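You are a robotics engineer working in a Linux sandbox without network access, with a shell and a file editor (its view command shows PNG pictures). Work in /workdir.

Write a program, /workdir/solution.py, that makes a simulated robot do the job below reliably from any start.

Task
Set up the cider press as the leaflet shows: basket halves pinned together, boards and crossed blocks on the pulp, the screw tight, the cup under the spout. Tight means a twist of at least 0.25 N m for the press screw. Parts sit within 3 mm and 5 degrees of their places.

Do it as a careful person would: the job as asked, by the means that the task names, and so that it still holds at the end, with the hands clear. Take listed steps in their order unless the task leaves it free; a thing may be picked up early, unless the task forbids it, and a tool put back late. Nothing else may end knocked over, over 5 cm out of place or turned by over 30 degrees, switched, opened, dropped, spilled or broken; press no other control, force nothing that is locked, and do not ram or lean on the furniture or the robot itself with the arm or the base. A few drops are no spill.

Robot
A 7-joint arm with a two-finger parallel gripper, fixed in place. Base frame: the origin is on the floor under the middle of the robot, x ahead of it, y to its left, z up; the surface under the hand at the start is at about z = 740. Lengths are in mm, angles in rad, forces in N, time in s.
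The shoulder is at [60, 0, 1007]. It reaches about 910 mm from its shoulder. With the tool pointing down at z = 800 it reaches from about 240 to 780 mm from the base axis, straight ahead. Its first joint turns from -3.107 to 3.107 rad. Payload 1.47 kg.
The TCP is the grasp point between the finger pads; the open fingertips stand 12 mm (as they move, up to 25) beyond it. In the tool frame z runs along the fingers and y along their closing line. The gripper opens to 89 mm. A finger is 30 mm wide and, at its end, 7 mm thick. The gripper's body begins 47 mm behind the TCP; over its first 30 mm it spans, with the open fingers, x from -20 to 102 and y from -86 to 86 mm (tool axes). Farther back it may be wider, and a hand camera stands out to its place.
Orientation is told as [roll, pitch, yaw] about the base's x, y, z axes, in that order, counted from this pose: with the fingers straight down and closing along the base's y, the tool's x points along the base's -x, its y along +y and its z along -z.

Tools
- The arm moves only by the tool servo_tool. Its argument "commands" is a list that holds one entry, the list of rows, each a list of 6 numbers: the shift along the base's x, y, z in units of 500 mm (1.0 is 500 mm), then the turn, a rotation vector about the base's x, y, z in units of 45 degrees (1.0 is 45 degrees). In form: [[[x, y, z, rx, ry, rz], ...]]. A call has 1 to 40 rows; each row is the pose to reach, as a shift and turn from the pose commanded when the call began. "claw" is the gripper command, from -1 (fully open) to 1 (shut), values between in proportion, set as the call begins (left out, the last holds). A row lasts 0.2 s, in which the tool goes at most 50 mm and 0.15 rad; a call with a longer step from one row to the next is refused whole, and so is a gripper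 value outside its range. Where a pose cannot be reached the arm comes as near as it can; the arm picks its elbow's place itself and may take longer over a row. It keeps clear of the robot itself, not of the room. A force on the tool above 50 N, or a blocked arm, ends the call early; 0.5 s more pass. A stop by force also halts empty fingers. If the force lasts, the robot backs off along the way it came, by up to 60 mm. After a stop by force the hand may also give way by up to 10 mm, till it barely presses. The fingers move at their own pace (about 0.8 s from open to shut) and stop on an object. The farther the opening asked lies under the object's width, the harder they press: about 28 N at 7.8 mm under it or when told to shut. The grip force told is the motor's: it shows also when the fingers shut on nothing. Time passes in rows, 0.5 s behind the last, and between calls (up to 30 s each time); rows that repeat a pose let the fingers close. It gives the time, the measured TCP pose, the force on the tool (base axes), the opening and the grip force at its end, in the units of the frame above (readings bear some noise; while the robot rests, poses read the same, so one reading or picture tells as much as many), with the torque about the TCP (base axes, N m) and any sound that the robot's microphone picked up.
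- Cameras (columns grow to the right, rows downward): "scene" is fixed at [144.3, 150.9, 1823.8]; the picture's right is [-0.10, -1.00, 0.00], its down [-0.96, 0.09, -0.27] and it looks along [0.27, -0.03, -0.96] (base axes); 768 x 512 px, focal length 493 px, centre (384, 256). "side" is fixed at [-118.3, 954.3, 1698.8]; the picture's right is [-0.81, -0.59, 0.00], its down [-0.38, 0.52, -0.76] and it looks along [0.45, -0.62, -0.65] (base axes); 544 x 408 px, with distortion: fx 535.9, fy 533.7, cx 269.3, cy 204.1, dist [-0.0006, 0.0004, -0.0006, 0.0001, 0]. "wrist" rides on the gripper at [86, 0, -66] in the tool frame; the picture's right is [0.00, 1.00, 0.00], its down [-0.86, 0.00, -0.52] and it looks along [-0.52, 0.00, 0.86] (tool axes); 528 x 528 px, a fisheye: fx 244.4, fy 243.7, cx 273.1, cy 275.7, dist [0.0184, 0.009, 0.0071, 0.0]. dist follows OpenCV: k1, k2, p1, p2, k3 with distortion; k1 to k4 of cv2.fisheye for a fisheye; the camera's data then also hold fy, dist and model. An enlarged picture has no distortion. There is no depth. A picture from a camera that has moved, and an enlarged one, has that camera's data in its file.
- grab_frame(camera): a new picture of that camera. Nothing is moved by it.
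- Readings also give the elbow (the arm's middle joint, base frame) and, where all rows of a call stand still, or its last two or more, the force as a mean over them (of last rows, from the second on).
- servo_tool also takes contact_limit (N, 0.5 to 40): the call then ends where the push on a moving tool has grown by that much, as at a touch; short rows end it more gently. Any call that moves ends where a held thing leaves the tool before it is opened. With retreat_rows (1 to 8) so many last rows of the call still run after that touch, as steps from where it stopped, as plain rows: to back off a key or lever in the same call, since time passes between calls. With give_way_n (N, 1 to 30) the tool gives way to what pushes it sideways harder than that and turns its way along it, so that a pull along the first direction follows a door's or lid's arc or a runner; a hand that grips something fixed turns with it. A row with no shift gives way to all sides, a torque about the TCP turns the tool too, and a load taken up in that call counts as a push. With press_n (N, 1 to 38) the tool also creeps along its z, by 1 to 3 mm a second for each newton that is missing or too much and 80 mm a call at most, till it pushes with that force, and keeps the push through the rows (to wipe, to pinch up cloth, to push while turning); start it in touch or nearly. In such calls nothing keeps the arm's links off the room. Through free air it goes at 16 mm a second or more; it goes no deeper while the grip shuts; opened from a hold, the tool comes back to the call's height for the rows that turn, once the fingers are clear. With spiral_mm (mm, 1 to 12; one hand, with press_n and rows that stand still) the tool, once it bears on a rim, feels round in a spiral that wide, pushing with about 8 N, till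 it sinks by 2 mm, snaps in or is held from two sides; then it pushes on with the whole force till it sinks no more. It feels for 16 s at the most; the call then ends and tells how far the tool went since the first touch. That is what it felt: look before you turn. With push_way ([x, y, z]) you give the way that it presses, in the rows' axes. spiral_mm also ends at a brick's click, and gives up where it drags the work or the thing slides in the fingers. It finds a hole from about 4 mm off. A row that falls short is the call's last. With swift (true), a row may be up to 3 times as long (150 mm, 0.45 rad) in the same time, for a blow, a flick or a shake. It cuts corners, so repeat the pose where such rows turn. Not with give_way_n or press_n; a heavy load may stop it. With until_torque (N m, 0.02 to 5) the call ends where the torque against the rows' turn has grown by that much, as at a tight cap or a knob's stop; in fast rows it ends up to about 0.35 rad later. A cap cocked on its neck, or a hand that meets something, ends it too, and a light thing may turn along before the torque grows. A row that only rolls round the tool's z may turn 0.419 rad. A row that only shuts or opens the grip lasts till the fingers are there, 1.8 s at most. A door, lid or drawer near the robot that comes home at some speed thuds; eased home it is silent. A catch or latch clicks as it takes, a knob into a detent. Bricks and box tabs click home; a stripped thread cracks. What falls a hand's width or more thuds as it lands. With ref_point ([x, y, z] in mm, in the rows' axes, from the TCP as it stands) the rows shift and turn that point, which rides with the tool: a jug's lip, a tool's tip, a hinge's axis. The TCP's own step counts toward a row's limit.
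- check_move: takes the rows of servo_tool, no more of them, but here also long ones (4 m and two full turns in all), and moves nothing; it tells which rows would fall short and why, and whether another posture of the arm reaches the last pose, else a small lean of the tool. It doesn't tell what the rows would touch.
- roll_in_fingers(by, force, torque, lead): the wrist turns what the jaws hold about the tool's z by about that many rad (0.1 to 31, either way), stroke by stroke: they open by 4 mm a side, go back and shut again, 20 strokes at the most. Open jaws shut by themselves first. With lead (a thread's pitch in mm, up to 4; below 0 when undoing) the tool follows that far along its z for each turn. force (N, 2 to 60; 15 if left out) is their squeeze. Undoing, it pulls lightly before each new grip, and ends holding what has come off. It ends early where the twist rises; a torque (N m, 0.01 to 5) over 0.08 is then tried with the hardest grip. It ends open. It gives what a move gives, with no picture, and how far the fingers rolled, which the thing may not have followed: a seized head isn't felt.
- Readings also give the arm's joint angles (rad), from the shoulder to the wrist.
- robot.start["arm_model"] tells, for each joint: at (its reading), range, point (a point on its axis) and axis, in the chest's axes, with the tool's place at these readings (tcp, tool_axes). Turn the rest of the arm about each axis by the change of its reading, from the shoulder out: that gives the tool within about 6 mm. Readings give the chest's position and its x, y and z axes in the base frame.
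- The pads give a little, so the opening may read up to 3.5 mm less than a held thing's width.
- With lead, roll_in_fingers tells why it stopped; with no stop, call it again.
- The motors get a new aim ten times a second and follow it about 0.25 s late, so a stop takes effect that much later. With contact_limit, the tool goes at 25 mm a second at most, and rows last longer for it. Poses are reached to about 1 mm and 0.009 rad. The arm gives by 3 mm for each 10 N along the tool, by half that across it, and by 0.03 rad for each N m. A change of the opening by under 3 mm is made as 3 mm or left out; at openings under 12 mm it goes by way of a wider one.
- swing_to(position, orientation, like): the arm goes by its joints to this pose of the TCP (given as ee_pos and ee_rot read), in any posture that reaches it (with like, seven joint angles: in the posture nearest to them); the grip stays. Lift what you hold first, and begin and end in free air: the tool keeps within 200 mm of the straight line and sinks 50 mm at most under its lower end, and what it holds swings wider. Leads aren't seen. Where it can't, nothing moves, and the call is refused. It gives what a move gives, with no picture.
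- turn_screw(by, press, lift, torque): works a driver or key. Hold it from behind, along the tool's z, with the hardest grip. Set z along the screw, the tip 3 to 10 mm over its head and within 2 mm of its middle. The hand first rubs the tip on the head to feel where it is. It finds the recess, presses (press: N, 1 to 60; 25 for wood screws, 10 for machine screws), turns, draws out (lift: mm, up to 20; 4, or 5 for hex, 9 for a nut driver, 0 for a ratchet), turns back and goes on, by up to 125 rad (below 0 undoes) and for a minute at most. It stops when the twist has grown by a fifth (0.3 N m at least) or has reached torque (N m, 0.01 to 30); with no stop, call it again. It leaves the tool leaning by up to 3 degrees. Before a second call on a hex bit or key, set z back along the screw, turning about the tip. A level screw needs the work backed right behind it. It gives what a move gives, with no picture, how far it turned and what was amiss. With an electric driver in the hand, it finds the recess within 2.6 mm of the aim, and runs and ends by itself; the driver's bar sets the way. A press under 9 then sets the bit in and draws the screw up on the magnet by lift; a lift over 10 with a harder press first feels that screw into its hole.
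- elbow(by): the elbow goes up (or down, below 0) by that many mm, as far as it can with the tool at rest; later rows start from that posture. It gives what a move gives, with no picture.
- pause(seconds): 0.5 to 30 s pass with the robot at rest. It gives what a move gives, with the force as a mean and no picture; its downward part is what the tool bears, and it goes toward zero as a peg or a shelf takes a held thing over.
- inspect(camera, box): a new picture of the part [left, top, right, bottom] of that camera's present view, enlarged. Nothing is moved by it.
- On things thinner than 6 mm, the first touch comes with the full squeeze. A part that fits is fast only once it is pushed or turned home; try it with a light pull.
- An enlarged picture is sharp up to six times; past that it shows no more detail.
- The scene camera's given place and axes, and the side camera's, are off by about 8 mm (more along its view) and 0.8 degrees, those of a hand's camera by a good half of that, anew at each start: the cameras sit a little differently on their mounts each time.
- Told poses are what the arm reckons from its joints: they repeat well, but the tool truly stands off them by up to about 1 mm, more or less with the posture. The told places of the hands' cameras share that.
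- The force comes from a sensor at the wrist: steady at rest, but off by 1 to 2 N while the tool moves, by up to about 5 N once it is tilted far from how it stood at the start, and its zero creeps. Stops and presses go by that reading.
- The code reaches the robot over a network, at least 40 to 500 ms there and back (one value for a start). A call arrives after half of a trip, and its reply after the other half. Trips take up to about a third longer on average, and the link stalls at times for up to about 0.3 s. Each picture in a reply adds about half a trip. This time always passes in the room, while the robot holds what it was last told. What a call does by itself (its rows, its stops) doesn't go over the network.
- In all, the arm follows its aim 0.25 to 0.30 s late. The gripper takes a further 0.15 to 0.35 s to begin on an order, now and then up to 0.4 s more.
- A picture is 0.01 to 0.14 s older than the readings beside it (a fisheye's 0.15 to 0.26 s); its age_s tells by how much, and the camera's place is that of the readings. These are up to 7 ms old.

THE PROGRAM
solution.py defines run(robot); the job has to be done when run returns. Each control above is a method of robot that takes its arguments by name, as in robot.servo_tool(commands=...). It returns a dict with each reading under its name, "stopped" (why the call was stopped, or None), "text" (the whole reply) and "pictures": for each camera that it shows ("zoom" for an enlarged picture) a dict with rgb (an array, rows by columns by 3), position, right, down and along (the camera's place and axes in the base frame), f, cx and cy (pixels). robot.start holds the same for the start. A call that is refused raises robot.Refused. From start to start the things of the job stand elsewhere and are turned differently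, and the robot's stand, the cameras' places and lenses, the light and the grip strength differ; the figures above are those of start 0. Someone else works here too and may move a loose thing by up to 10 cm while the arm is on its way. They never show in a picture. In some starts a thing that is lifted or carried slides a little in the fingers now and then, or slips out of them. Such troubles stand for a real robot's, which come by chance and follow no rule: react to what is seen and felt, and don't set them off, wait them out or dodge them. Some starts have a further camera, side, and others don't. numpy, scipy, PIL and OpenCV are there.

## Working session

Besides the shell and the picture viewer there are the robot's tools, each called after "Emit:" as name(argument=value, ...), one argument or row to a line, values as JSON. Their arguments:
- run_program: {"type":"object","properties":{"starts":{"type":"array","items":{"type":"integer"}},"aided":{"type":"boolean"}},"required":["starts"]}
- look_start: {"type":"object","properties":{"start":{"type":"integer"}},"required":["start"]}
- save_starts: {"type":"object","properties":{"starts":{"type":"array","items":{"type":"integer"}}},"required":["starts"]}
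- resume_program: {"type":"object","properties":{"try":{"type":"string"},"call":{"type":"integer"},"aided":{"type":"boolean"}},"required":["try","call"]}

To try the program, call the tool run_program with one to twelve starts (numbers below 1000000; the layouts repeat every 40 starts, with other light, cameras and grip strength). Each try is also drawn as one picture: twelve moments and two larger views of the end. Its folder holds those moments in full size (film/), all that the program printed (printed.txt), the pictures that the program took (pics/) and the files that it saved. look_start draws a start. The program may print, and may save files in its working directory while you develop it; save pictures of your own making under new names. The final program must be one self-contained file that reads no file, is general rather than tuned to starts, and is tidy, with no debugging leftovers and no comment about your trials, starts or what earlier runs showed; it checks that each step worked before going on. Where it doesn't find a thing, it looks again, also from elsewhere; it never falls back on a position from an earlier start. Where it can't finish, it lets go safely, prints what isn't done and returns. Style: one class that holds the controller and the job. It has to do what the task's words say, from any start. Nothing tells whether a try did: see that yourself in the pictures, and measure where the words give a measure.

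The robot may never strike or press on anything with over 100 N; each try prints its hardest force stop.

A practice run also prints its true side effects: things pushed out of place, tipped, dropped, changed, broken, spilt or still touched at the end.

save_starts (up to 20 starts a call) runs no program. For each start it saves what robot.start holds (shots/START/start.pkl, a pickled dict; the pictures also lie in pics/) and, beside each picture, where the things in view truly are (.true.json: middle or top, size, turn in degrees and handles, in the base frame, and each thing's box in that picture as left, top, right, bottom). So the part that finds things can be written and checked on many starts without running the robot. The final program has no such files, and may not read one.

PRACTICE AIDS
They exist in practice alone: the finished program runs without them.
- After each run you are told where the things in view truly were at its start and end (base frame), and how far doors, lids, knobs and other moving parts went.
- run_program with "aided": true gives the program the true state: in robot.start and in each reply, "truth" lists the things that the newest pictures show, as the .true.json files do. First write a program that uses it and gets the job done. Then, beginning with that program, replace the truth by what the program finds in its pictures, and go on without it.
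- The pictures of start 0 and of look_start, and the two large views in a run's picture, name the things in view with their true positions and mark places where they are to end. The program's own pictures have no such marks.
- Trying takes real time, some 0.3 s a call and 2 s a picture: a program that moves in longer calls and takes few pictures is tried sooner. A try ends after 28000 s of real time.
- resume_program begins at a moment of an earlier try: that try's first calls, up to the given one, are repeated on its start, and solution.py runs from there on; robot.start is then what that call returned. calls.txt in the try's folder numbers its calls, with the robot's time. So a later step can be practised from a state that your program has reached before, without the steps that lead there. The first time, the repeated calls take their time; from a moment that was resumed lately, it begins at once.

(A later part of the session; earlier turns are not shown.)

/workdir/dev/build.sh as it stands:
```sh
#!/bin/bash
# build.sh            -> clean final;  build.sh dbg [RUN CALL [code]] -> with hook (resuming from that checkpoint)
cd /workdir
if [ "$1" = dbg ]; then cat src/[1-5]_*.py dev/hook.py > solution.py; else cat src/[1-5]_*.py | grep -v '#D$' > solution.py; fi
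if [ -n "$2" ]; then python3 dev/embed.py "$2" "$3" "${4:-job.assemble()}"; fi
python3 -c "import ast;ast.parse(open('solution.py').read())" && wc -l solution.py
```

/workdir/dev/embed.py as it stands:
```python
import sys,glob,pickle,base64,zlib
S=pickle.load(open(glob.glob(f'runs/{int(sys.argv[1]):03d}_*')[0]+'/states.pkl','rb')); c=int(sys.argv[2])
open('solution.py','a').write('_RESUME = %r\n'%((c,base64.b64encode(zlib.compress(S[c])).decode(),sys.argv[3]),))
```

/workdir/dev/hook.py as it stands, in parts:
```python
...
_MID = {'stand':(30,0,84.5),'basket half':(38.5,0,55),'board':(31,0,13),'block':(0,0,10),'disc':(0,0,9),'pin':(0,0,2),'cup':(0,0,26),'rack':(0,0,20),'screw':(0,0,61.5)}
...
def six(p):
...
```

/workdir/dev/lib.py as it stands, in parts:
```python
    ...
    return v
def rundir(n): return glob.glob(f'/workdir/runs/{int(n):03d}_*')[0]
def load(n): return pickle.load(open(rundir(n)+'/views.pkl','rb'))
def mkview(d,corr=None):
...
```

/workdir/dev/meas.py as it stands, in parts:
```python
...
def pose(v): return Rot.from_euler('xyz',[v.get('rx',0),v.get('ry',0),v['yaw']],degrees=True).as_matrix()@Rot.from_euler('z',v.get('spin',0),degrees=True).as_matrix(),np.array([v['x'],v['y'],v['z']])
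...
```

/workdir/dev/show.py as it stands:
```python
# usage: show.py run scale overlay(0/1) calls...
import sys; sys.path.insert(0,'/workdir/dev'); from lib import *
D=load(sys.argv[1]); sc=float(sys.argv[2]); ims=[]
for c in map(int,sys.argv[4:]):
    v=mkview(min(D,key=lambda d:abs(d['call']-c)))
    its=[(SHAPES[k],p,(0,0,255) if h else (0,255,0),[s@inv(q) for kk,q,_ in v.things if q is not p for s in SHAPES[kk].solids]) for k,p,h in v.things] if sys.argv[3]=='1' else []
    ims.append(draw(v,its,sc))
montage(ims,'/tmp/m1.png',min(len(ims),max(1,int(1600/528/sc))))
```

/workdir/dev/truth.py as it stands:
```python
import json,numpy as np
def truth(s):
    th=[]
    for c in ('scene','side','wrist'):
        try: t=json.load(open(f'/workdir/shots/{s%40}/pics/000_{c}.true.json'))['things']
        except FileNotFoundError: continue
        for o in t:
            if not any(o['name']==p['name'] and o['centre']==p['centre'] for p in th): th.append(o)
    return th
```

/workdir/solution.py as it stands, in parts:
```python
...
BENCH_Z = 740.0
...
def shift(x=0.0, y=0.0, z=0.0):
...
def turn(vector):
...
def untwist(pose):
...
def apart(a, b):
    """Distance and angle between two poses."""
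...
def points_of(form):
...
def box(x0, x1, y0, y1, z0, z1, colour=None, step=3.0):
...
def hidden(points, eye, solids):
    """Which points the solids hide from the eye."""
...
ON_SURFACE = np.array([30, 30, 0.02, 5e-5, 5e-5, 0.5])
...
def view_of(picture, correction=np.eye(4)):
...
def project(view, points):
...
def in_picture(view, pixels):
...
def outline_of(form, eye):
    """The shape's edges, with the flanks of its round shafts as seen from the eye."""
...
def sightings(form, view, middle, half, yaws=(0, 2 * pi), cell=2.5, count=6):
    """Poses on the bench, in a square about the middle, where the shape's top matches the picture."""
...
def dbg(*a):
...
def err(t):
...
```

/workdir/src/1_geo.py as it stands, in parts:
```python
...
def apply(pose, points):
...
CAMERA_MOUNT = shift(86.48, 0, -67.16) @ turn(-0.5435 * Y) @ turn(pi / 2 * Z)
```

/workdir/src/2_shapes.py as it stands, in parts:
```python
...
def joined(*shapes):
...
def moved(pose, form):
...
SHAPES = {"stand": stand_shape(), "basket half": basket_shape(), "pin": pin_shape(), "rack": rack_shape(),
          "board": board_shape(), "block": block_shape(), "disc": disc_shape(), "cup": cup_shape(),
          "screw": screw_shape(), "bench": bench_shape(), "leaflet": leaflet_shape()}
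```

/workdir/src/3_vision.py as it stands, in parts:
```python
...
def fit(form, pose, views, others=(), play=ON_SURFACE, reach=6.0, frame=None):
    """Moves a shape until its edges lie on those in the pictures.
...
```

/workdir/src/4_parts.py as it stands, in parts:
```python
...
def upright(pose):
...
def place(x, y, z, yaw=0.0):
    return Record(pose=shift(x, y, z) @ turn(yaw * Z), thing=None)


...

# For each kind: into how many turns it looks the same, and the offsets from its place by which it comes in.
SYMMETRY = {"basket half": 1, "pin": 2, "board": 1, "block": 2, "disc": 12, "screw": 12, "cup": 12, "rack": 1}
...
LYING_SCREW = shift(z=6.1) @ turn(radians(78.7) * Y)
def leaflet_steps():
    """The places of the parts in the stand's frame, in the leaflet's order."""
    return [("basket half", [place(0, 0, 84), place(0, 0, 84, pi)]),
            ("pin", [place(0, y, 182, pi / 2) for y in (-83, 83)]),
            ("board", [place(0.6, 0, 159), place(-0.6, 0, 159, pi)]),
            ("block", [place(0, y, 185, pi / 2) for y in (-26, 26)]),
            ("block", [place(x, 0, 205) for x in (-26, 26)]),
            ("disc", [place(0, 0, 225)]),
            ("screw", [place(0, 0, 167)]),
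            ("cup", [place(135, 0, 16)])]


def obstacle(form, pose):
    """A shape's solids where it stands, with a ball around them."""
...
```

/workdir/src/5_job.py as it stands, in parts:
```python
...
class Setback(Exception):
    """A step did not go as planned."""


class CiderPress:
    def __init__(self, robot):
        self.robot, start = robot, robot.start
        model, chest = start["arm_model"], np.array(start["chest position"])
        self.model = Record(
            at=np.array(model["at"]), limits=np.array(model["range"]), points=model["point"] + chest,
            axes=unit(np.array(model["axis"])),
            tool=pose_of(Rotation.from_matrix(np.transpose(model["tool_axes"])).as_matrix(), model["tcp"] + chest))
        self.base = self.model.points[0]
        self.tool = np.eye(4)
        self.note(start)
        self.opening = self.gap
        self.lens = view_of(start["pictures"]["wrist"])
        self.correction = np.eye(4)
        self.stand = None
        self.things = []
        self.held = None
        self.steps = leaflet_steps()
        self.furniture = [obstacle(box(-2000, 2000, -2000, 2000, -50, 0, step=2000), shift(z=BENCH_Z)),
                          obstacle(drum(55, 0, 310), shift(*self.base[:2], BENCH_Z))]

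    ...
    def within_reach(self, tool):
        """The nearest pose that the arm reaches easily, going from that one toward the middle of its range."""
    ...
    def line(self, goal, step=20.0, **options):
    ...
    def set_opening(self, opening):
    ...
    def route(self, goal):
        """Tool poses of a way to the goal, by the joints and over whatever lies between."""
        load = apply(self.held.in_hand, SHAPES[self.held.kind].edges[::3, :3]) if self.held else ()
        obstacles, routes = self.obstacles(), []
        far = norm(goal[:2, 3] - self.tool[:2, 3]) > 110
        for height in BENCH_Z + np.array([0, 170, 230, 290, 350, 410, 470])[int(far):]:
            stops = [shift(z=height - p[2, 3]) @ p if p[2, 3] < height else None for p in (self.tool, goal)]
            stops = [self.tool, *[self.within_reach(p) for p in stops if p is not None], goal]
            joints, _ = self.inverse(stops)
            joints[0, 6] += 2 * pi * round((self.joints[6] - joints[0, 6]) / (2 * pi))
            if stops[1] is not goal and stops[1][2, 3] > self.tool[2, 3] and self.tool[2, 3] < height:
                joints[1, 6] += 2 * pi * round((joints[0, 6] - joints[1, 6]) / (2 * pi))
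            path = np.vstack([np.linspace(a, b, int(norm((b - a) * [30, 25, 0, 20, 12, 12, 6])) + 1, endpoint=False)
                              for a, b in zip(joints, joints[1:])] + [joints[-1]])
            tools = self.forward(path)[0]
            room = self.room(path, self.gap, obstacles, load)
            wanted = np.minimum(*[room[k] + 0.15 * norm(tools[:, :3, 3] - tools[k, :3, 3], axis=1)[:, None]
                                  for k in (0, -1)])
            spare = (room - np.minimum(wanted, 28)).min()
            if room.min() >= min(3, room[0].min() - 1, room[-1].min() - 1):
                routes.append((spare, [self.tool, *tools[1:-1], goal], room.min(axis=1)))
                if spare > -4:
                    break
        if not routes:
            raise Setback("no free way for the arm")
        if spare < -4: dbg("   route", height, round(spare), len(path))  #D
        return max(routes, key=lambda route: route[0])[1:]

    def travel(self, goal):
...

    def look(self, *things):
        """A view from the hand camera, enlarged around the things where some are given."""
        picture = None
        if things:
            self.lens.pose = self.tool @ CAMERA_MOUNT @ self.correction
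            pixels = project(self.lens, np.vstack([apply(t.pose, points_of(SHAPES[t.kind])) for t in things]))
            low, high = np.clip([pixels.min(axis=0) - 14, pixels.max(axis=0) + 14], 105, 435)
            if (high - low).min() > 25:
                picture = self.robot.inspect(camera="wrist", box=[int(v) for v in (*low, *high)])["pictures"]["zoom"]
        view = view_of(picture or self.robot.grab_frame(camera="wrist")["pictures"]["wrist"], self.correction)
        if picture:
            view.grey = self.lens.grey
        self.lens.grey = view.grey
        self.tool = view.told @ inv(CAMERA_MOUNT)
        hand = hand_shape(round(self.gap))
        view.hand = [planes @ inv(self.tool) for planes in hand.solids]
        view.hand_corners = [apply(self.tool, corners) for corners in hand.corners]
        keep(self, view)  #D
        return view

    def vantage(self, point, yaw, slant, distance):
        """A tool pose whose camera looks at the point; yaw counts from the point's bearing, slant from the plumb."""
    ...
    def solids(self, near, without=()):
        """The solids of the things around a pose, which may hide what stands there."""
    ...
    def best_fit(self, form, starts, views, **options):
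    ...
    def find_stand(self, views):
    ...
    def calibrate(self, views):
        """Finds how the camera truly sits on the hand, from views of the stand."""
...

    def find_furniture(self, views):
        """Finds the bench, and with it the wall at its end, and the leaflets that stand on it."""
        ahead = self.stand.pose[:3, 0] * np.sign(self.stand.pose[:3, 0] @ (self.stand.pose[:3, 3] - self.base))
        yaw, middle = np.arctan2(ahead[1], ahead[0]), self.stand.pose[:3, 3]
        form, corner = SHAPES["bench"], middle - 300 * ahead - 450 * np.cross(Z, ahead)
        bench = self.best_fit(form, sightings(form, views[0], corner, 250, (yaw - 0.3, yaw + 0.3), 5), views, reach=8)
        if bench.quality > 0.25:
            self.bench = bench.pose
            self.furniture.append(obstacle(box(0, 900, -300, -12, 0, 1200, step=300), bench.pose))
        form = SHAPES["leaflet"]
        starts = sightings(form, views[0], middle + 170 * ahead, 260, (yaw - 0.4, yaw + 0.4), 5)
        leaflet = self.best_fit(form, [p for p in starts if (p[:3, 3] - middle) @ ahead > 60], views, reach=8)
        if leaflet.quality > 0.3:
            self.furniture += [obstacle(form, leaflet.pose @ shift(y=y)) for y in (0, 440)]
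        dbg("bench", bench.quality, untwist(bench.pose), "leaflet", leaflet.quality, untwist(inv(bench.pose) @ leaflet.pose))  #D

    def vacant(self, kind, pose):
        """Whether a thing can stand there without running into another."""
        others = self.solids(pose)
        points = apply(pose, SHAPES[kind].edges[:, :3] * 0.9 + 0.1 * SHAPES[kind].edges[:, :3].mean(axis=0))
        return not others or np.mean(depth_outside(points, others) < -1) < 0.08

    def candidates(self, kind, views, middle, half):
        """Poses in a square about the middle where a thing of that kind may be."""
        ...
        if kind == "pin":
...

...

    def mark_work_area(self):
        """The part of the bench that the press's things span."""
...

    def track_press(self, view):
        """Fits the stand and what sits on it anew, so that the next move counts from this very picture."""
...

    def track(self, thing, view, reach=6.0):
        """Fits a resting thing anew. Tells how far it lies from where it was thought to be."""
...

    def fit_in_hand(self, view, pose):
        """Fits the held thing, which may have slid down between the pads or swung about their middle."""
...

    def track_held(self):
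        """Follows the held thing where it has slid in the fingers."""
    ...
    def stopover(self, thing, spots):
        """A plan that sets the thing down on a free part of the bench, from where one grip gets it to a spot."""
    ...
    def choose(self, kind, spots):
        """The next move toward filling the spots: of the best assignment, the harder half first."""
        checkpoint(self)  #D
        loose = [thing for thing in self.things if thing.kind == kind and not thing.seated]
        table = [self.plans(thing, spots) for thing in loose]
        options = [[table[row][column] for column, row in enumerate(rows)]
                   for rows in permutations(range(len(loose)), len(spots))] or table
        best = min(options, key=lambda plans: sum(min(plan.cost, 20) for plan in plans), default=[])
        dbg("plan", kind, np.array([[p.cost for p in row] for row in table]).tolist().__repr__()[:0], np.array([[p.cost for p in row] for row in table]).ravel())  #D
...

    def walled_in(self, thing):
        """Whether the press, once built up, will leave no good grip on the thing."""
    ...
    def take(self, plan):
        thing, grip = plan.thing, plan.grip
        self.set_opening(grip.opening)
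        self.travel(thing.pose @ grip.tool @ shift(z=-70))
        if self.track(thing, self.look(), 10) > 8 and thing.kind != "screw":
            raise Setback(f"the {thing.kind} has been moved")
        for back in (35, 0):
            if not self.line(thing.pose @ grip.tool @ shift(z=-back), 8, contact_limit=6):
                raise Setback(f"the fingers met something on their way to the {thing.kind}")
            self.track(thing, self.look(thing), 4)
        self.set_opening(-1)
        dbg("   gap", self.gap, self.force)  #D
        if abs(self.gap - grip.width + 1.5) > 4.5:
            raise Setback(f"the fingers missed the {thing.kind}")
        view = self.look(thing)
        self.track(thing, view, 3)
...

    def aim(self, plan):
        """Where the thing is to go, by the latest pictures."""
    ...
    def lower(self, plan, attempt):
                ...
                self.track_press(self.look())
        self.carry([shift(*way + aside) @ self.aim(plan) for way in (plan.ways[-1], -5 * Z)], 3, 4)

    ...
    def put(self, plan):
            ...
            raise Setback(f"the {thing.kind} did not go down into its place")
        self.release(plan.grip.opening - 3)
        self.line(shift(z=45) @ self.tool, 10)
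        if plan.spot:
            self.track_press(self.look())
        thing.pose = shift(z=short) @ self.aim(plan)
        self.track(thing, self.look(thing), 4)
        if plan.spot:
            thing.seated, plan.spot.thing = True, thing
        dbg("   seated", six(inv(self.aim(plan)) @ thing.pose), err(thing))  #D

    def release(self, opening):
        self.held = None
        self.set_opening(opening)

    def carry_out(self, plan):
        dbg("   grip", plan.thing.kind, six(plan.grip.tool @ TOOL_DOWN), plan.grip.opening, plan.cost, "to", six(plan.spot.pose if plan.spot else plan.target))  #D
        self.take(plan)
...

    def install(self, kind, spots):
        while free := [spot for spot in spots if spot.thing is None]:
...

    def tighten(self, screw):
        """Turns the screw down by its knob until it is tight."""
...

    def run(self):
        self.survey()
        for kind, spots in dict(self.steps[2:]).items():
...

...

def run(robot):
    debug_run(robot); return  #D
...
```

Emit:
run_program(
  starts=[0,5],
  aided=true,
)

```text
start 0: the program ran to its end; ended at 548 s after 262 calls; force stops 0; side effects: none; picture: runs/018_start0/film.png
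truly, at the start (base frame, mm): press stand middle [441.0, 106.0, 824.0], turned -90.0 degrees; basket half middle [553.0, 370.0, 795.0], turned -90.0 degrees; pressing board middle [441.0, 405.0, 753.0], turned -133.0 degrees; basket half middle [679.0, -233.0, 795.0], turned -64.0 degrees; pressing board middle [516.0, -227.0, 753.0], turned 152.0 degrees; pressing block middle [259.0, 143.0, 750.0], turned -165.0 degrees; pressing block middle [305.0, 283.0, 750.0], turned -133.0 degrees; pressing block middle [321.0, 364.0, 750.0], turned -67.0 degrees; pressing block middle [274.0, 458.0, 750.0], turned -12.0 degrees; thrust disc middle [436.0, -90.0, 749.0], turned -27.0 degrees; locking pin middle [296.0, -62.0, 782.0], turned -86.0 degrees; locking pin middle [300.0, -117.0, 782.0], turned -86.0 degrees; juice cup middle [403.0, 288.0, 766.0], turned -169.0 degrees; press screw middle [315.0, -277.0, 758.0], turned 84.0 degrees; pin rack middle [301.0, -127.0, 760.0], turned -86.0 degrees
truly, at the end (base frame, mm): press stand middle [441.0, 106.0, 824.0], turned -90.0 degrees; basket half middle [508.0, 105.0, 879.0], turned -91.0 degrees; pressing board middle [503.0, 106.0, 912.0], turned -91.0 degrees; basket half middle [432.0, 107.0, 879.0], turned 89.0 degrees; pressing board middle [440.0, 106.0, 912.0], turned 90.0 degrees; pressing block middle [444.0, 108.0, 955.0], turned 179.0 degrees; pressing block middle [497.0, 104.0, 955.0], turned -1.0 degrees; pressing block middle [472.0, 133.0, 935.0], turned -91.0 degrees; pressing block middle [471.0, 80.0, 935.0], turned -91.0 degrees; thrust disc middle [436.0, -90.0, 749.0], turned -27.0 degrees; locking pin middle [470.0, 23.0, 924.0], turned -94.0 degrees; locking pin middle [472.0, 189.0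, 924.0], turned -93.0 degrees; juice cup middle [403.0, 288.0, 766.0], turned -169.0 degrees; press screw middle [315.0, -277.0, 758.0], turned 84.0 degrees; pin rack middle [301.0, -127.0, 760.0], turned -86.0 degrees
EXC Setback('the disc has been moved')

start 5: the program ran to its end; ended at 157 s after 71 calls; force stops 0; side effects: none; picture: runs/018_start5/film.png
truly, at the start (base frame, mm): press stand middle [546.0, 37.0, 824.0], turned -89.0 degrees; basket half middle [614.0, 286.0, 795.0], turned -111.0 degrees; pressing board middle [474.0, 395.0, 753.0], turned -91.0 degrees; basket half middle [671.0, -250.0, 795.0], turned 54.0 degrees; pressing board middle [498.0, -276.0, 753.0], turned -172.0 degrees; pressing block middle [477.0, 178.0, 750.0], turned 90.0 degrees; pressing block middle [338.0, 7.0, 750.0], turned 167.0 degrees; pressing block middle [321.0, 318.0, 750.0], turned -55.0 degrees; pressing block middle [402.0, 367.0, 750.0], turned -176.0 degrees; thrust disc middle [496.0, -155.0, 749.0], turned -84.0 degrees; locking pin middle [365.0, -127.0, 782.0], turned -91.0 degrees; locking pin middle [364.0, -182.0, 782.0], turned -91.0 degrees; juice cup middle [428.0, 250.0, 766.0], turned -178.0 degrees; press screw middle [363.0, -252.0, 801.0], turned -91.0 degrees; pin rack middle [364.0, -192.0, 760.0], turned -91.0 degrees
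truly, at the end (base frame, mm): press stand middle [546.0, 37.0, 824.0], turned -89.0 degrees; basket half middle [614.0, 39.0, 879.0], turned -89.0 degrees; pressing board middle [474.0, 395.0, 753.0], turned -91.0 degrees; basket half middle [537.0, 37.0, 879.0], turned 91.0 degrees; pressing board middle [498.0, -276.0, 753.0], turned -172.0 degrees; pressing block middle [477.0, 178.0, 750.0], turned 90.0 degrees; pressing block middle [338.0, 7.0, 750.0], turned 167.0 degrees; pressing block middle [321.0, 318.0, 750.0], turned -55.0 degrees; pressing block middle [402.0, 367.0, 750.0], turned -176.0 degrees; thrust disc middle [496.0, -155.0, 749.0], turned -84.0 degrees; locking pin middle [365.0, -127.0, 782.0], turned -91.0 degrees; locking pin middle [364.0, -182.0, 782.0], turned -91.0 degrees; juice cup middle [428.0, 250.0, 766.0], turned -178.0 degrees; press screw middle [363.0, -252.0, 801.0], turned -91.0 degrees; pin rack middle [364.0, -192.0, 760.0], turned -91.0 degrees; leaflet middle [816.0, 178.0, 873.0], turned -90.0 degrees
EXC Setback('no grip was found for the pin')
```

```bash
cd /workdir; for r in 018 019; do cut -c1-900 runs/${r}_*/dbg.txt | grep -v '^  *File\|\^\^\| track \| press \| gap \| plan \| held \| bias\|found\|CHECK\| half [0-9]'; done
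```

```text
  0 stand 0.94
  1    joints [-0.62 -0.    0.61 -0.    0.01 -0.   -0.01]
  2 stand 0.58
 13 calibration [ 3.21  0.3  -6.44] [1.08 3.53 2.82] [0.98 0.85 0.88 0.89 0.97] [0.21 0.35 0.32 0.52 0.32]
 13 bench 0.37 [ 219.23 -360.88  739.99    0.     -0.      0.  ] leaflet 0.93 [390.05 440.79   0.01  -0.     0.    -0.05]
 21    grip basket half [66.7 -0.0 108.9 | 0.0 -0.0 90.0] 24 0.76 to [0.0 0.0 84.0 | 0.0 0.0 0.0]
 41    stop stopped in row 14: the force on the tool changed b of 16 [0.9 0.7 -5.2 | -0.2 -0.2 0.0] [-0.6  0.1  0.7]
 42    short 0.1 [-0.6  0.1  0.7] E(-0.2 -1.3 0.1) z84.1
 46    seated [-0.7 -0.5 0.1 | 0.0 -0.0 0.0] E(-0.5 -1.1 0.1) z84.1
 46    grip basket half [66.7 -0.0 108.9 | 0.0 -0.0 90.0] 24 0.74 to [0.0 0.0 84.0 | 0.0 0.0 180.0]
 64    stop stopped in row 14: the force on the tool changed b of 16 [-0.2 0.1 -5.2 | -0.2 0.2 0.2] [-0.6 -0.1  0.6]
 65    short 0.4 [-0.6 -0.1  0.6] E(0.6 -0.1 0.3) z84.4
 69    seated [-0.5 0.2 0.4 | 0.0 0.0 -0.0] E(0.4 -0.1 0.4) z84.4
 69    grip pin [0.0 3.8 42.6 | -7.9 -7.9 -89.8] 22 1.3 to [0.0 83.0 182.0 | 0.0 0.0 90.0]
 85    eyes [ -0.52 -12.5    0.07] [ 0.43 11.25  0.41]
 90    short 0.4 [-1.  -0.1  3. ] E(-0.4 -1.2 0.4) z182.4
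 94    seated [0.9 1.1 0.4 | -0.0 -0.0 -0.4] E(-0.5 -1.5 0.4) z182.4
 94    grip pin [0.0 3.8 42.6 | -7.9 -7.9 -89.8] 22 1.24 to [0.0 -83.0 182.0 | 0.0 0.0 90.0]
111    eyes [ -0.4  -12.6    0.07] [ 0.59 10.97  0.41]
116    short 0.1 [-0.5  0.3  3. ] E(-1.1 -0.9 0.1) z182.1
120    seated [0.7 0.0 0.1 | 0.0 -0.0 1.7] E(-1.0 -1.2 0.1) z182.1
120    grip board [30.0 0.0 38.6 | -0.0 -0.0 -90.0] 24 2.09 to [-0.6 0.0 159.0 | 0.0 0.0 180.0]
138    stop stopped in row 21: the force on the tool changed b of 23 [0.7 0.1 -5.0 | -0.1 0.0 -0.2] [-0.2  0.2  0.6]
139    short 0.0 [-0.2  0.2  0.6] E(0.1 -0.8 0.0) z159.0
143    seated [0.0 0.3 0.0 | 0.0 -0.0 0.1] E(-0.1 -0.9 0.0) z159.0
143    grip board [30.0 0.0 38.6 | -0.0 -0.0 -90.0] 24 2.26 to [0.6 0.0 159.0 | 0.0 0.0 0.0]
161    stop stopped in row 21: the force on the tool changed b of 23 [-0.3 -0.7 -5.1 | 0.1 0.1 -0.2] [-0.5  0.7  1.3]
162    short 0.2 [-0.5  0.7  1.3] E(-0.8 -0.7 0.1) z159.1
166    seated [-0.6 0.2 0.1 | 0.0 0.0 0.2] E(-0.6 -0.5 0.1) z159.1
166    grip block [-0.0 -0.0 27.4 | 0.0 -0.0 90.0] 32 2.06 to [0.0 -26.0 185.0 | 0.0 0.0 90.0]
184    stop stopped in row 9: the force on the tool changed by of 11 [0.1 -0.8 -5.5 | -0.3 0.2 0.1] [-0.3  0.1  1.3]
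185    short 0.2 [-0.3  0.1  1.3] E(-1.0 -1.0 0.2) z185.2
189    seated [0.3 -0.0 0.2 | 0.0 -0.0 -0.3] E(-1.1 -0.8 0.2) z185.2
189    grip block [-0.0 -0.0 27.4 | 0.0 -0.0 90.0] 32 2.09 to [0.0 26.0 185.0 | 0.0 0.0 90.0]
207    stop stopped in row 8: the force on the tool changed by of 10 [0.4 -0.5 -5.3 | -0.0 0.0 0.2] [-0.4  0.5  1.5]
208    short 0.2 [-0.4  0.5  1.5] E(-1.0 -0.2 0.2) z185.2
212    seated [-0.3 0.0 0.2 | 0.0 -0.0 -0.2] E(-0.9 -0.5 0.2) z185.2
212    grip block [0.0 11.9 31.6 | -23.5 -23.5 -87.8] 32 2.54 to [26.0 0.0 205.0 | 0.0 0.0 0.0]
230    stop stopped in row 8: the force on the tool changed by of 10 [-1.8 0.4 -5.0 | 0.0 0.2 0.2] [-0.4  0.4  1.5]
231    short 0.2 [-0.4  0.4  1.5] E(-0.2 -2.4 0.2) z205.2
235    seated [-0.4 1.0 0.2 | 0.0 -0.0 0.0] E(0.1 -1.6 0.2) z205.2
235    grip block [0.0 11.9 31.6 | -23.5 -23.5 -87.8] 32 2.54 to [-26.0 0.0 205.0 | 0.0 0.0 0.0]
245    route 1210.0 -11 82
254    stop stopped in row 9: the force on the tool changed by of 11 [-2.4 -0.5 -4.7 | 0.3 0.2 0.1] [-0.2  0.4  1.5]
255    short 0.2 [-0.2  0.4  1.5] E(-0.6 1.6 0.2) z205.2
259    seated [0.6 0.8 0.2 | 0.0 0.0 0.5] E(-0.9 0.9 0.2) z205.2
259    grip disc [0.0 -0.0 32.0 | 0.0 -0.0 120.0] 42 1.78 to [0.0 0.0 225.0 | 0.0 0.0 0.0]
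262 Traceback (most recent call last):
    job = CiderPress(_Spy(robot)); job.run()
    self.assemble()
    self.install(kind, spots)
    self.carry_out(self.choose(kind, free))
    self.take(plan)
    raise Setback(f"the {thing.kind} has been moved")
<run_path>.Setback: the disc has been moved

262 END time 547.9 real 402 cpu 53
  0 stand 0.82
  5 stand 0.8
 16 calibration [-0.33  0.72 -1.68] [ 5.7   3.35 -3.08] [0.99 0.87 0.89 0.85 0.96] [0.64 0.64 0.64 0.84 0.6 ]
 16 bench 0.35 [ 272.03 -410.22  740.      0.      0.     -0.  ] leaflet 0.91 [452.13 376.89   0.01  -0.    -0.     0.01]
 20    grip basket half [66.7 0.0 108.9 | -0.0 -0.0 -90.0] 24 0.74 to [0.0 0.0 84.0 | 0.0 0.0 180.0]
 38    stop stopped in row 11: the force on the tool changed b of 16 [0.0 -0.6 -10.9 | 0.2 0.0 0.2] [-0.2  0.2 -1.2]
 39    short 7.1 [-0.2  0.2 -1.2] E(1.1 -0.6 0.6) z91.1
 43    stop stopped in row 14: the force on the tool changed b of 15 [0.4 -0.2 -5.1 | 0.3 0.2 0.1] [-0.4  0.6  0.4]
 44    short 0.8 [-0.4  0.6  0.4] E(0.5 -0.6 0.6) z84.8
 48    seated [0.1 0.6 0.8 | -0.0 -0.0 -0.1] E(0.8 -0.4 0.8) z84.8
 48    grip basket half [66.7 -0.0 108.9 | 0.0 -0.0 90.0] 24 0.74 to [0.0 0.0 84.0 | 0.0 0.0 0.0]
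 66    stop stopped in row 14: the force on the tool changed b of 16 [0.0 -0.5 -5.1 | -0.1 -0.1 0.2] [-0.6  0.4  0.4]
 67    short 0.5 [-0.6  0.4  0.4] E(0.3 -0.0 0.4) z84.5
 71    seated [-0.3 0.2 0.5 | 0.0 0.0 -0.1] E(0.5 -0.3 0.5) z84.5
 71 Traceback (most recent call last):
    job = CiderPress(_Spy(robot)); job.run()
    self.assemble()
    self.install(kind, spots)
    self.carry_out(self.choose(kind, free))

 71 END time 155.8 real 128 cpu 31cut: 'runs/019_*/dbg.txt': No such file or directory
```

```bash
cd /workdir && python3 - <<'EOF1'
s=open('dev/lib.py').read()
s=s.replace("def rundir(n): return glob.glob(f'/workdir/runs/{int(n):03d}_*')[0]","def rundir(n):\n    a,_,b=str(n).partition('_'); return glob.glob(f'/workdir/runs/{int(a):03d}_'+(f'start{b}' if b else '*'))[0]")
s+='''def state(n,c=None):
    S=pickle.load(open(rundir(n)+'/states.pkl','rb')); job=CiderPress.__new__(CiderPress); job.__dict__.update(pickle.loads(S[c or max(S)])[0]); return job
'''
open('dev/lib.py','w').write(s)
s=open('dev/embed.py').read()
s=s.replace("glob.glob(f'runs/{int(sys.argv[1]):03d}_*')[0]","glob.glob('runs/%03d_'%int(sys.argv[1].split('_')[0])+('start'+sys.argv[1].split('_')[1] if '_' in sys.argv[1] else '*'))[0]")
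open('dev/embed.py','w').write(s)
EOF1
cat > /tmp/a.py <<'EOF3'
import sys; sys.path.insert(0,'/workdir/dev'); from lib import *
FREE=np.array([30,30,30,5e-5,5e-5,.5])
for run in ('18_0','18_5'):
  out=[]
  for d in load(run)[8:]:
    v=mkview(d); T=v.told@inv(CAMERA_MOUNT); th=v.things
    if any(h for k,p,h in th) and d['picture'].get('model')!='fisheye': continue
    if d['picture'].get('model')=='fisheye' and any(h for k,p,h in th):
        S=th[0][1]; se=[(k,p) for k,p,h in th if not h and norm(p[:2,3]-S[:2,3])<90]
        f=fit(joined(*[moved(inv(S)@p,SHAPES[k]) for k,p in se]),S,[v],[s@inv(p) for k,p,h in th if h for s in SHAPES[k].solids],FREE,2); out.append(f"P{f.pose[2,3]-S[2,3]:.1f}"); continue
    if d['picture'].get('model')=='fisheye': continue
    k,p,h=min(th[1:],key=lambda t:norm(apply(t[1],_MID[t[0]])-apply(T,[0,0,30]))) if False else min(th[1:],key=lambda t:norm(apply(t[1],{'basket half':(60,0,100)}.get(t[0],(0,0,10)))-apply(T,[0,0,40])))
    f=fit(SHAPES[k],p,[v],[s@inv(q) for kk,q,_ in th if q is not p for s in SHAPES[kk].solids],FREE,2)
    out.append(f"{k[:3]}{d['call']}:{f.pose[2,3]-p[2,3]:.1f}")
  print(*out)
EOF3
python3 /tmp/a.py
cat > /tmp/b.py <<'EOF3'
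import sys; sys.path.insert(0,'/workdir/dev'); from plansim import *
job=state('18_5')
for t in job.things:
    if t.kind=='pin': print(six(t.pose),why(job,t,job.steps[1][1]))
    if t.kind in('screw','rack'): print(t.kind,six(t.pose))
EOF3
python3 /tmp/b.py; grep found runs/018_start5/dbg.txt | cut -c1-200
```

```text
bas28:-0.0 bas30:0.1 bas32:0.1 P0.5 P-0.3 bas46:-0.5 bas51:-0.1 bas53:0.0 bas55:0.0 P1.4 P0.5 bas69:-0.5 pin75:1.0 pin77:0.1 pin79:-0.4 pin94:-0.0 pin99:0.4 pin101:0.2 pin103:-0.3 pin120:-0.7 boa125:-0.2 boa127:-0.2 boa129:-0.4 P-0.1 P-0.1 bas143:-0.8 boa148:-0.2 boa150:-0.1 boa152:-0.1 P-0.2 P-0.2 bas166:-0.7 blo171:0.3 blo173:0.3 blo175:-0.0 P-0.1 P-0.0 blo189:0.6 blo194:0.4 blo196:0.2 blo198:-0.3 P-0.2 P0.1 blo212:1.4 blo217:0.9 blo219:0.4 blo221:0.2 P-0.5 P-0.1 blo235:0.9 blo240:-0.0 blo242:0.2 blo244:0.1 P0.2 P0.4 blo259:0.5
bas25:0.1 bas27:0.1 bas29:-0.1 P0.1 P0.1 P-0.2 bas48:-0.8 bas53:0.3 bas55:-0.1 bas57:-0.1 P-0.5 P-0.8 bas71:-0.4
rack [577.2 568.9 740.0 | 0.0 0.0 0.7]
screw [522.3 -238.9 752.7 | 94.5 -33.1 -104.4]
 20 found rack [0.66 0.57 0.56 0.55 0.47 0.37 0.35 0.35 0.31 0.29 0.29 0.28] ['@(577 569 760)']
 20 found basket half [0.82 0.82 0.78 0.78 0.78 0.3 ] ['E(1.8 0.5 0.0) z0.0', 'E(-0.3 0.2 -0.0) z-0.0']
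 20 found board [0.84 0.84 0.77 0.77 0.55 0.54 0.53 0.51 0.46 0.45 0.43 0.43] ['E(-1.6 0.1 -0.0) z-0.0', 'E(1.2 0.4 0.0) z0.0']
 20 found disc [0.76 0.74 0.05 0.04 0.04] ['E(1.7 0.5 0.0) z0.0']
 20 found cup [0.73 0.73 0.73 0.29 0.28 0.27 0.24 0.23 0.19 0.16 0.16 0.15] ['E(-0.0 -0.1 -0.0) z-0.0']
 20 found block [0.93 0.93 0.89 0.89 0.75 0.75 0.7  0.7  0.67 0.67 0.63 0.59] ['E(-0.2 -0.4 -0.0) z-0.0', 'E(0.5 -0.3 -0.0) z-0.0', 'E(0.0 -0.6 0.0) z0.0', 'E(-0.1 -0.5 -0.0) z-0.0']
 20 found pin [0.29 0.23] []
 20 found screw [0.49 0.48 0.42 0.41 0.4  0.39 0.39 0.38 0.38 0.38 0.38 0.38] ['E(98.5 8.3 -40.3) z12.7']
    raise Setback(f"no grip was found for the {kind}")
<run_path>.Setback: no grip was found for the pin
```

```bash
cd /workdir && python3 dev/show.py 18_5 1 1 5 18 20
```

```text
(no output)
```

View /tmp/m1.png

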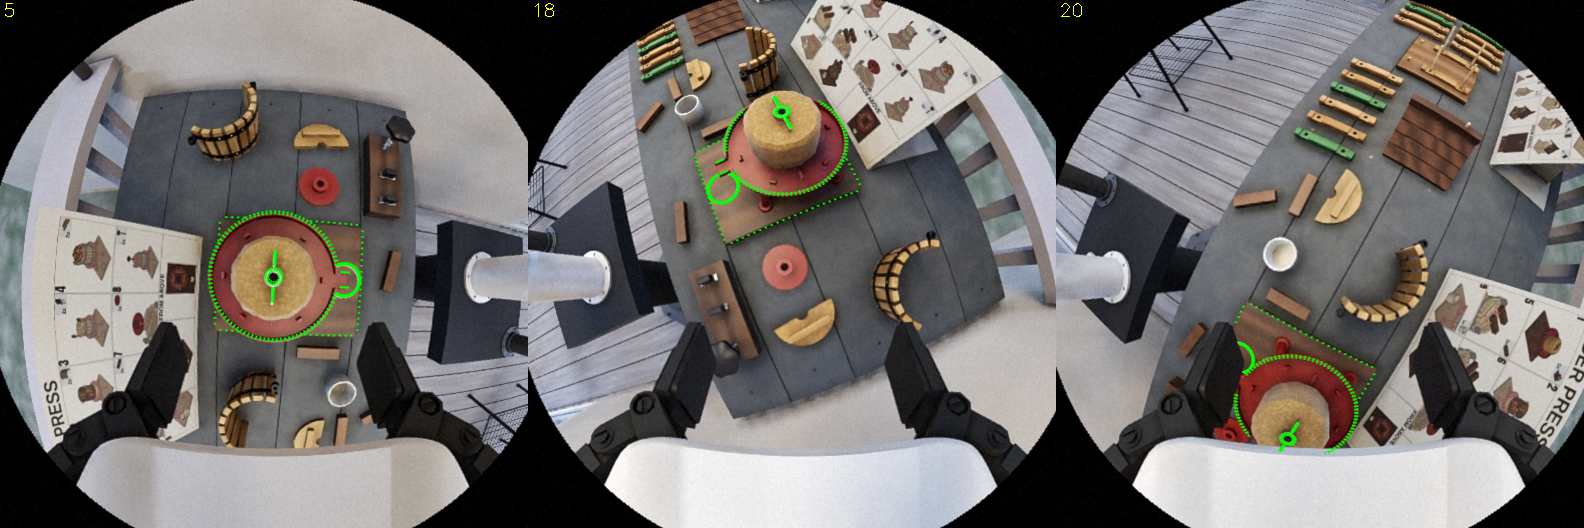

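```bash
cd /workdir && python3 - <<'EOF1'
s=open('src/5_job.py').read()
def between_(s,a,b,new):
    i=s.index(a); j=s.index(b,i); return s[:i]+new+s[j:]
s=s.replace("load = apply(self.held.in_hand, SHAPES[self.held.kind].edges[::3, :3]) if self.held else ()",
            "load = apply(self.held.in_hand, outline_of(SHAPES[self.held.kind], 1e4 * X)[::3, :3]) if self.held else ()")
s=s.replace('''        self.steps = leaflet_steps()
''','''        self.steps = leaflet_steps()
        self.tight = False
''')
s=between_(s,"    def look(self, *things):","        view = view_of(picture or",'''    def frame_around(self, things):
        """The part of the hand camera's picture that holds the things."""
        self.lens.pose = self.tool @ CAMERA_MOUNT @ self.correction
        pixels = project(self.lens, np.vstack([apply(t.pose, points_of(SHAPES[t.kind])) for t in things]))
        return np.clip([pixels.min(axis=0) - 14, pixels.max(axis=0) + 14], 95, 445).astype(int)

    def look(self, *things):
        """A view from the hand camera, enlarged around the things where some are given."""
        picture = None
        if things and np.diff(corners := self.frame_around(things), axis=0).min() > 25:
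            picture = self.robot.inspect(camera="wrist", box=corners.ravel().tolist())["pictures"]["zoom"]
''')
s=between_(s,"    def find_furniture(","    def vacant(",'''    def find_furniture(self, view):
        """Finds the bench, and with it the wall at its end, and the leaflets that stand on it."""
        middle, ahead = self.stand.pose[:3, 3], self.ahead
        yaw = np.arctan2(ahead[1], ahead[0])
        form, corner = SHAPES["bench"], middle - 300 * ahead - 450 * np.cross(Z, ahead)
        bench = self.best_fit(form, sightings(form, view, corner, 250, (yaw - 0.3, yaw + 0.3), 5), [view], reach=8)
        if bench.quality > 0.25:
            self.furniture.append(obstacle(box(0, 900, -300, -12, 0, 1200, step=300), bench.pose))
        form = SHAPES["leaflet"]
        starts = sightings(form, view, middle + 170 * ahead, 260, (yaw - 0.4, yaw + 0.4), 5)
        leaflet = self.best_fit(form, [p for p in starts if (p[:3, 3] - middle) @ ahead > 60], [view], reach=8)
        if leaflet.quality > 0.3:
            self.furniture += [obstacle(form, leaflet.pose @ shift(y=y)) for y in (0, 440)]
        dbg("bench", bench.quality, untwist(bench.pose), "leaflet", leaflet.quality, untwist(inv(bench.pose) @ leaflet.pose))  #D

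''')
s=between_(s,"    def candidates(","    def mark_work_area(",'''    def candidates(self, kind, view, middle):
        """Poses about the middle where a thing of that kind may be."""
        racks = [t.pose for t in self.things if t.kind == "rack"]
        if kind == "pin":
            return [rack @ shift(x, 0, 40) for rack in racks for x in (-65, -10)]
        rest = LYING_SCREW if kind == "screw" else np.eye(4)
        yaws = (0, 2 * pi if kind == "screw" else 0.01 if kind in ROUND else 2 * pi / SYMMETRY[kind])
        poses = [pose @ rest for pose in sightings(moved(rest, SHAPES[kind]), view, middle, 330, yaws, 3, 6 + PARTS[kind])]
        if kind == "screw":
            poses = [pose @ turn(k * pi / 9 * Z) for pose in [rack @ shift(60) for rack in racks] + poses
                     for k in range(3)]
        return poses

    def refit(self, kind, pose, view, reach=6.0, without=(), rise=0.02):
        """Fits a thing that rests on something, whose height is known to within the rise."""
        others = self.solids(pose, without)
        if kind == "screw" and not upright(pose):
            return fit(SHAPES[kind], pose, [view], others, np.array([20, 0.5, 20, 0.3, 0.05, 0.2]), reach,
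                       pose @ shift(z=110) @ turn((np.arctan2(*pose[2, 1::-1]) - pi / 2) * Z))
        play = np.r_[ON_SURFACE[:2], rise, ON_SURFACE[3:5], 5e-5 if kind in ROUND else 0.5]
        return fit(SHAPES[kind], pose, [view], others, play, reach)

    def missing(self):
        return [kind for kind, count in PARTS.items() if sum(t.kind == kind for t in self.things) < count]

    def in_sight(self, thing, view):
        """Whether most of a thing shows in the view."""
        form = SHAPES[thing.kind]
        points = apply(thing.pose, points_of(form))
        shown = in_picture(view, project(view, points)) & ~hidden(points + Z, view.pose[:3, 3],
                                                                  view.hand + self.solids(thing.pose, [thing]))
        return shown.mean() > 0.6

    def check_loose(self, view, middle, radius):
        """Forgets the loose things about the middle that are not where they were. Tells whether all are."""
        loose = [t for t in self.things if not t.seated and t is not self.held
                 and norm((t.pose[:3, 3] - middle)[:2]) < radius and self.in_sight(t, view)]
        gone = []
        for thing in loose:
            found = self.refit(thing.kind, thing.pose, view, 5, [thing])
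            if found.quality < 0.5 or displacement(thing, found.pose) > 3:
                found = self.refit(thing.kind, thing.pose, self.look(thing), 8, [thing])
                dbg("   doubt", thing.kind, round(found.edges, 2), round(found.colour, 2), found.count, six(inv(thing.pose) @ found.pose), err(thing))  #D
                if found.quality < 0.45:
                    gone.append(thing)
                else:
                    thing.pose = found.pose
        self.forget(gone)
        return not gone

    def forget(self, things):
        self.things = [t for t in self.things if id(t) not in map(id, things)]

    def search(self, point, yaw):
        """Looks down at that part of the bench for the missing things; each has to pass in an enlarged picture."""
        self.travel(self.vantage(point, yaw, 0, 450))
        view = self.look()
        self.check_loose(view, point, 330)
        for kind in self.missing():
            fits = [self.refit(kind, pose, view, 7) for pose in self.candidates(kind, view, point)
                    if kind in ("pin", "screw") or self.vacant(kind, pose)]
            tried = []
            for found in sorted(fits, key=lambda found: -found.quality * (0.4 + 0.6 * found.alone)):
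                thing = Record(kind=kind, pose=found.pose, seated=False)
                known = tried + [t for t in self.things if t.kind == kind]
                if (kind not in self.missing() or len(tried) > PARTS[kind] + 2 or found.quality < 0.3
                        or not self.in_sight(thing, view) or any(displacement(t, found.pose) < 5 for t in known)
                        or kind not in ("pin", "screw") and not self.vacant(kind, found.pose)):
                    continue
                tried.append(thing)
                close = self.refit(kind, found.pose, self.look(thing), 5)
                thing.pose = close.pose
                dbg("   cand", kind, np.array([found.quality, found.alone, close.edges, close.colour, close.alone]), close.count, err(thing))  #D
                if close.quality * (0.4 + 0.6 * close.alone) > 0.6:
                    self.things.append(thing)

    def find_missing(self, near=None):
        """Looks for the missing things: first near that point, then over the whole bench, each time from elsewhere."""
        middle, left = self.stand.pose[:3, 3], np.cross(Z, self.ahead)
        lookouts = [(middle + x * self.ahead + y * left, yaw) for x, y, yaw in (
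            (-70, 200, -pi / 2), (-70, -200, pi / 2), (-200, 0, pi / 2), (-150, 330, -pi / 2), (-150, -330, pi / 2),
            (80, 250, pi), (80, -250, pi), (-100, 150, pi / 2), (-100, -150, -pi / 2))]
        if near is not None:
            lookouts.insert(0, (np.r_[near[:2], BENCH_Z], np.copysign(pi / 2, (middle - near) @ left)))
        for point, yaw in lookouts:
            if self.missing():
                self.search(point, yaw)
        dbg("missing", self.missing())  #D

    def survey(self):
        """Finds the stand, the camera's true place, the furniture and all parts."""
        if not self.find_stand([view_of(p) for name, p in self.robot.start["pictures"].items() if name != "side"]):
            for bearing in (0.0, 0.8, -0.5, 1.4):
                self.travel(self.vantage(apply(turn(bearing * Z), [500, 0, BENCH_Z]), pi / 2, 0, 480))
                if self.find_stand([self.look()]):
                    break
            else:
                raise Setback("the press stand was not found")
        for _ in range(3):
            self.travel(self.vantage(self.stand.pose[:3, 3], pi / 2, 0, 470))
            wide = self.look()
            self.find_stand([wide])
            close = [self.look(self.stand)]
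            for yaw, slant, distance in ((1.0, 0.6, 300), (pi, 0.6, 300), (-1.0, 0.6, 300), (-pi / 2, 0, 330)):
                self.travel(self.vantage(apply(self.stand.pose, [0, 0, 100]), yaw, slant, distance))
                close.append(self.look(self.stand))
            if self.calibrate(close):
                break
        spout = self.stand.pose[:3, 0]
        self.ahead = spout * np.sign(spout @ (self.stand.pose[:3, 3] - self.base))
        wide.pose = wide.told @ self.correction
        self.find_furniture(wide)
        self.find_missing()
        self.mark_work_area()

''')
s=between_(s,"    def track(self, thing","    def fit_in_hand",'''    def track(self, thing, view, reach=6.0, rise=0.02):
        """Fits a resting thing anew. Tells how far it lies from where it was thought to be."""
        found = self.refit(thing.kind, thing.pose, view, reach, [thing], rise)
        dbg("   track", thing.kind, round(found.edges, 2), round(found.colour, 2), found.count, six(inv(thing.pose) @ found.pose))  #D
        if found.quality < 0.4:
            self.forget([thing])
            raise Setback(f"the {thing.kind} is not where it was", thing.pose[:3, 3])
        change, thing.pose = displacement(thing, found.pose), found.pose
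        return change

''')
s=s.replace('''            self.held = None
            raise Setback(f"the {thing.kind} has slipped out")''','''            self.held = None
            self.forget([thing])
            raise Setback(f"the {thing.kind} has slipped out", self.tool[:3, 3])''')
s=s.replace('''    """A step did not go as planned."""
''','''    """A step did not go as planned; near tells where to look for what has gone missing."""

    def __init__(self, what, near=None):
        super().__init__(what)
        self.near = near
''')
s=between_(s,"        self.set_opening(grip.opening)\n        self.travel(thing.pose @ grip.tool @ shift(z=-70))","        self.set_opening(-1)",'''        self.set_opening(grip.opening)
        above, was = thing.pose @ grip.tool @ shift(z=-70), thing.pose
        self.travel(self.within_reach(shift(z=max(0, BENCH_Z + 165 - above[2, 3])) @ above))
        if not self.check_loose(self.look(), was[:3, 3], 220) or displacement(thing, was) > 8:
            raise Setback(f"something has been moved near the {thing.kind}", was[:3, 3])
        self.travel(thing.pose @ grip.tool @ shift(z=-70))
        for back in (35, 0):
            if self.track(thing, self.look(thing), 5) > 8:
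                raise Setback(f"the {thing.kind} has been moved")
            if not self.line(thing.pose @ grip.tool @ shift(z=-back), 8, contact_limit=6):
                raise Setback(f"the fingers met something on their way to the {thing.kind}")
''')
s=s.replace('''        if abs(self.gap - grip.width + 1.5) > 4.5:
            raise Setback(f"the fingers missed the {thing.kind}")''','''        if abs(self.gap - grip.width + 1.5) > 4.5:
            self.set_opening(grip.opening)
            raise Setback(f"the fingers missed the {thing.kind}")''')
s=s.replace("for way in (plan.ways[-1], -5 * Z)], 3, 4)","for way in (plan.ways[-1], -0.8 * Z)], 3, 4)")
s=between_(s,"        self.release(plan.grip.opening - 3)","    def release(self",'''        self.release(plan.grip.opening - 3)
        self.line(shift(z=45) @ self.tool, 10)
        if plan.spot:
            self.track_press(self.look())
        target = self.aim(plan)
        thing.pose = shift(z=short * (thing.kind == "screw")) @ target
        self.track(thing, self.look(thing), 5, 1.0)
        off, turned = apart(shift(z=(target - thing.pose)[2, 3]) @ thing.pose, target)
        dbg("   seated", six(inv(target) @ thing.pose), err(thing))  #D
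        thing.pose = shift(z=(target - thing.pose)[2, 3] + short * (thing.kind == "screw")) @ thing.pose
        if plan.spot:
            plan.spot.tries += 1
            if off < 1.8 and turned < 0.05 or thing.kind in ("pin", "screw") or plan.spot.tries > 2:
                thing.seated, plan.spot.thing = True, thing

''')
s=s.replace('''        loose = [thing for thing in self.things if thing.kind == kind and not thing.seated]
''','''        loose = [thing for thing in self.things if thing.kind == kind and not thing.seated]
        for thing, spot in product(loose, spots):
            if norm(apply(inv(self.stand.pose @ spot.pose) @ thing.pose, MIDDLES[kind]) - MIDDLES[kind]) < 15:
                loose, spots = [thing], [spot]
''')
s=between_(s,"    def install(self","    def tighten(",'')
s=between_(s,"    def run(self):\n        self.survey()","def run(robot):",'''    def back_off(self):
        """Frees the hand after a setback: sets down what it holds, and rises."""
        self.line(shift(z=30) @ self.tool, 8, contact_limit=10)
        if self.held:
            self.track_held()
            raise NotImplementedError("set down")

    def next_step(self):
        """Does the next thing that the leaflet asks for. Tells whether there was any."""
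        for kind, spots in self.steps:
            free = [spot for spot in spots if spot.thing is None]
            if free:
                self.carry_out(self.choose(kind, free))
                return True
            if kind == "screw" and not self.tight:
                self.tighten(spots[0].thing)
                self.tight = True
                return True
        return False

    def assemble(self):
        setback = None
        for _ in range(6):
            try:
                if setback:
                    self.back_off()
                    self.find_missing(setback.near)
                while self.next_step():
                    pass
                return
            except Setback as trouble:
                dbg("SETBACK", trouble)  #D
                setback = trouble

    def run(self):
        self.survey()
        for kind, spots in dict(self.steps[2:]).items():
            for thing in [t for t in self.things if t.kind == kind and self.walled_in(t)]:
                plan = self.stopover(thing, spots)
                if np.isfinite(plan.cost):
                    self.carry_out(plan)
        self.assemble()


''')
open('src/5_job.py','w').write(s)
s=open('src/4_parts.py').read()
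s=s.replace("thing=None)","thing=None, tries=0)")
s=s.replace("# For each kind: into",'''def displacement(thing, pose):
    """How far the thing's points lie from where they would be at that pose, at the most."""
    points = points_of(SHAPES[thing.kind])
    if thing.kind == "screw":
        points = points * Z
    return norm(apply(pose, points) - apply(thing.pose, points), axis=1).max()


PARTS = {"rack": 1, "basket half": 2, "board": 2, "disc": 1, "cup": 1, "block": 4, "pin": 2, "screw": 1}
ROUND = ("disc", "cup")
MIDDLES = {kind: points_of(SHAPES[kind]).mean(axis=0) for kind in PARTS}
# For each kind: into''')
s=s.replace("[place(0, 0, 84), place(0, 0, 84, pi)]","[place(-0.2, 0, 84), place(0.2, 0, 84, pi)]")
open('src/4_parts.py','w').write(s)
EOF1
cat > dev/log.sh <<'EOF2'
#!/bin/bash
# log.sh RUN [grep -v pattern]: condensed logs
for d in /workdir/runs/$(printf %03d $1)_start${3:-*}; do echo "== $(basename $d)"; cut -c1-${W:-150} $d/dbg.txt | grep -v '^  *File\|\^\^\|^$\|CHECK' | grep -v "${2:-zzzz}"; done
EOF2
chmod +x dev/log.sh; dev/build.sh dbg; python3 -m pyflakes solution.py 2>/dev/null | head
```

```text
1491 solution.py
```

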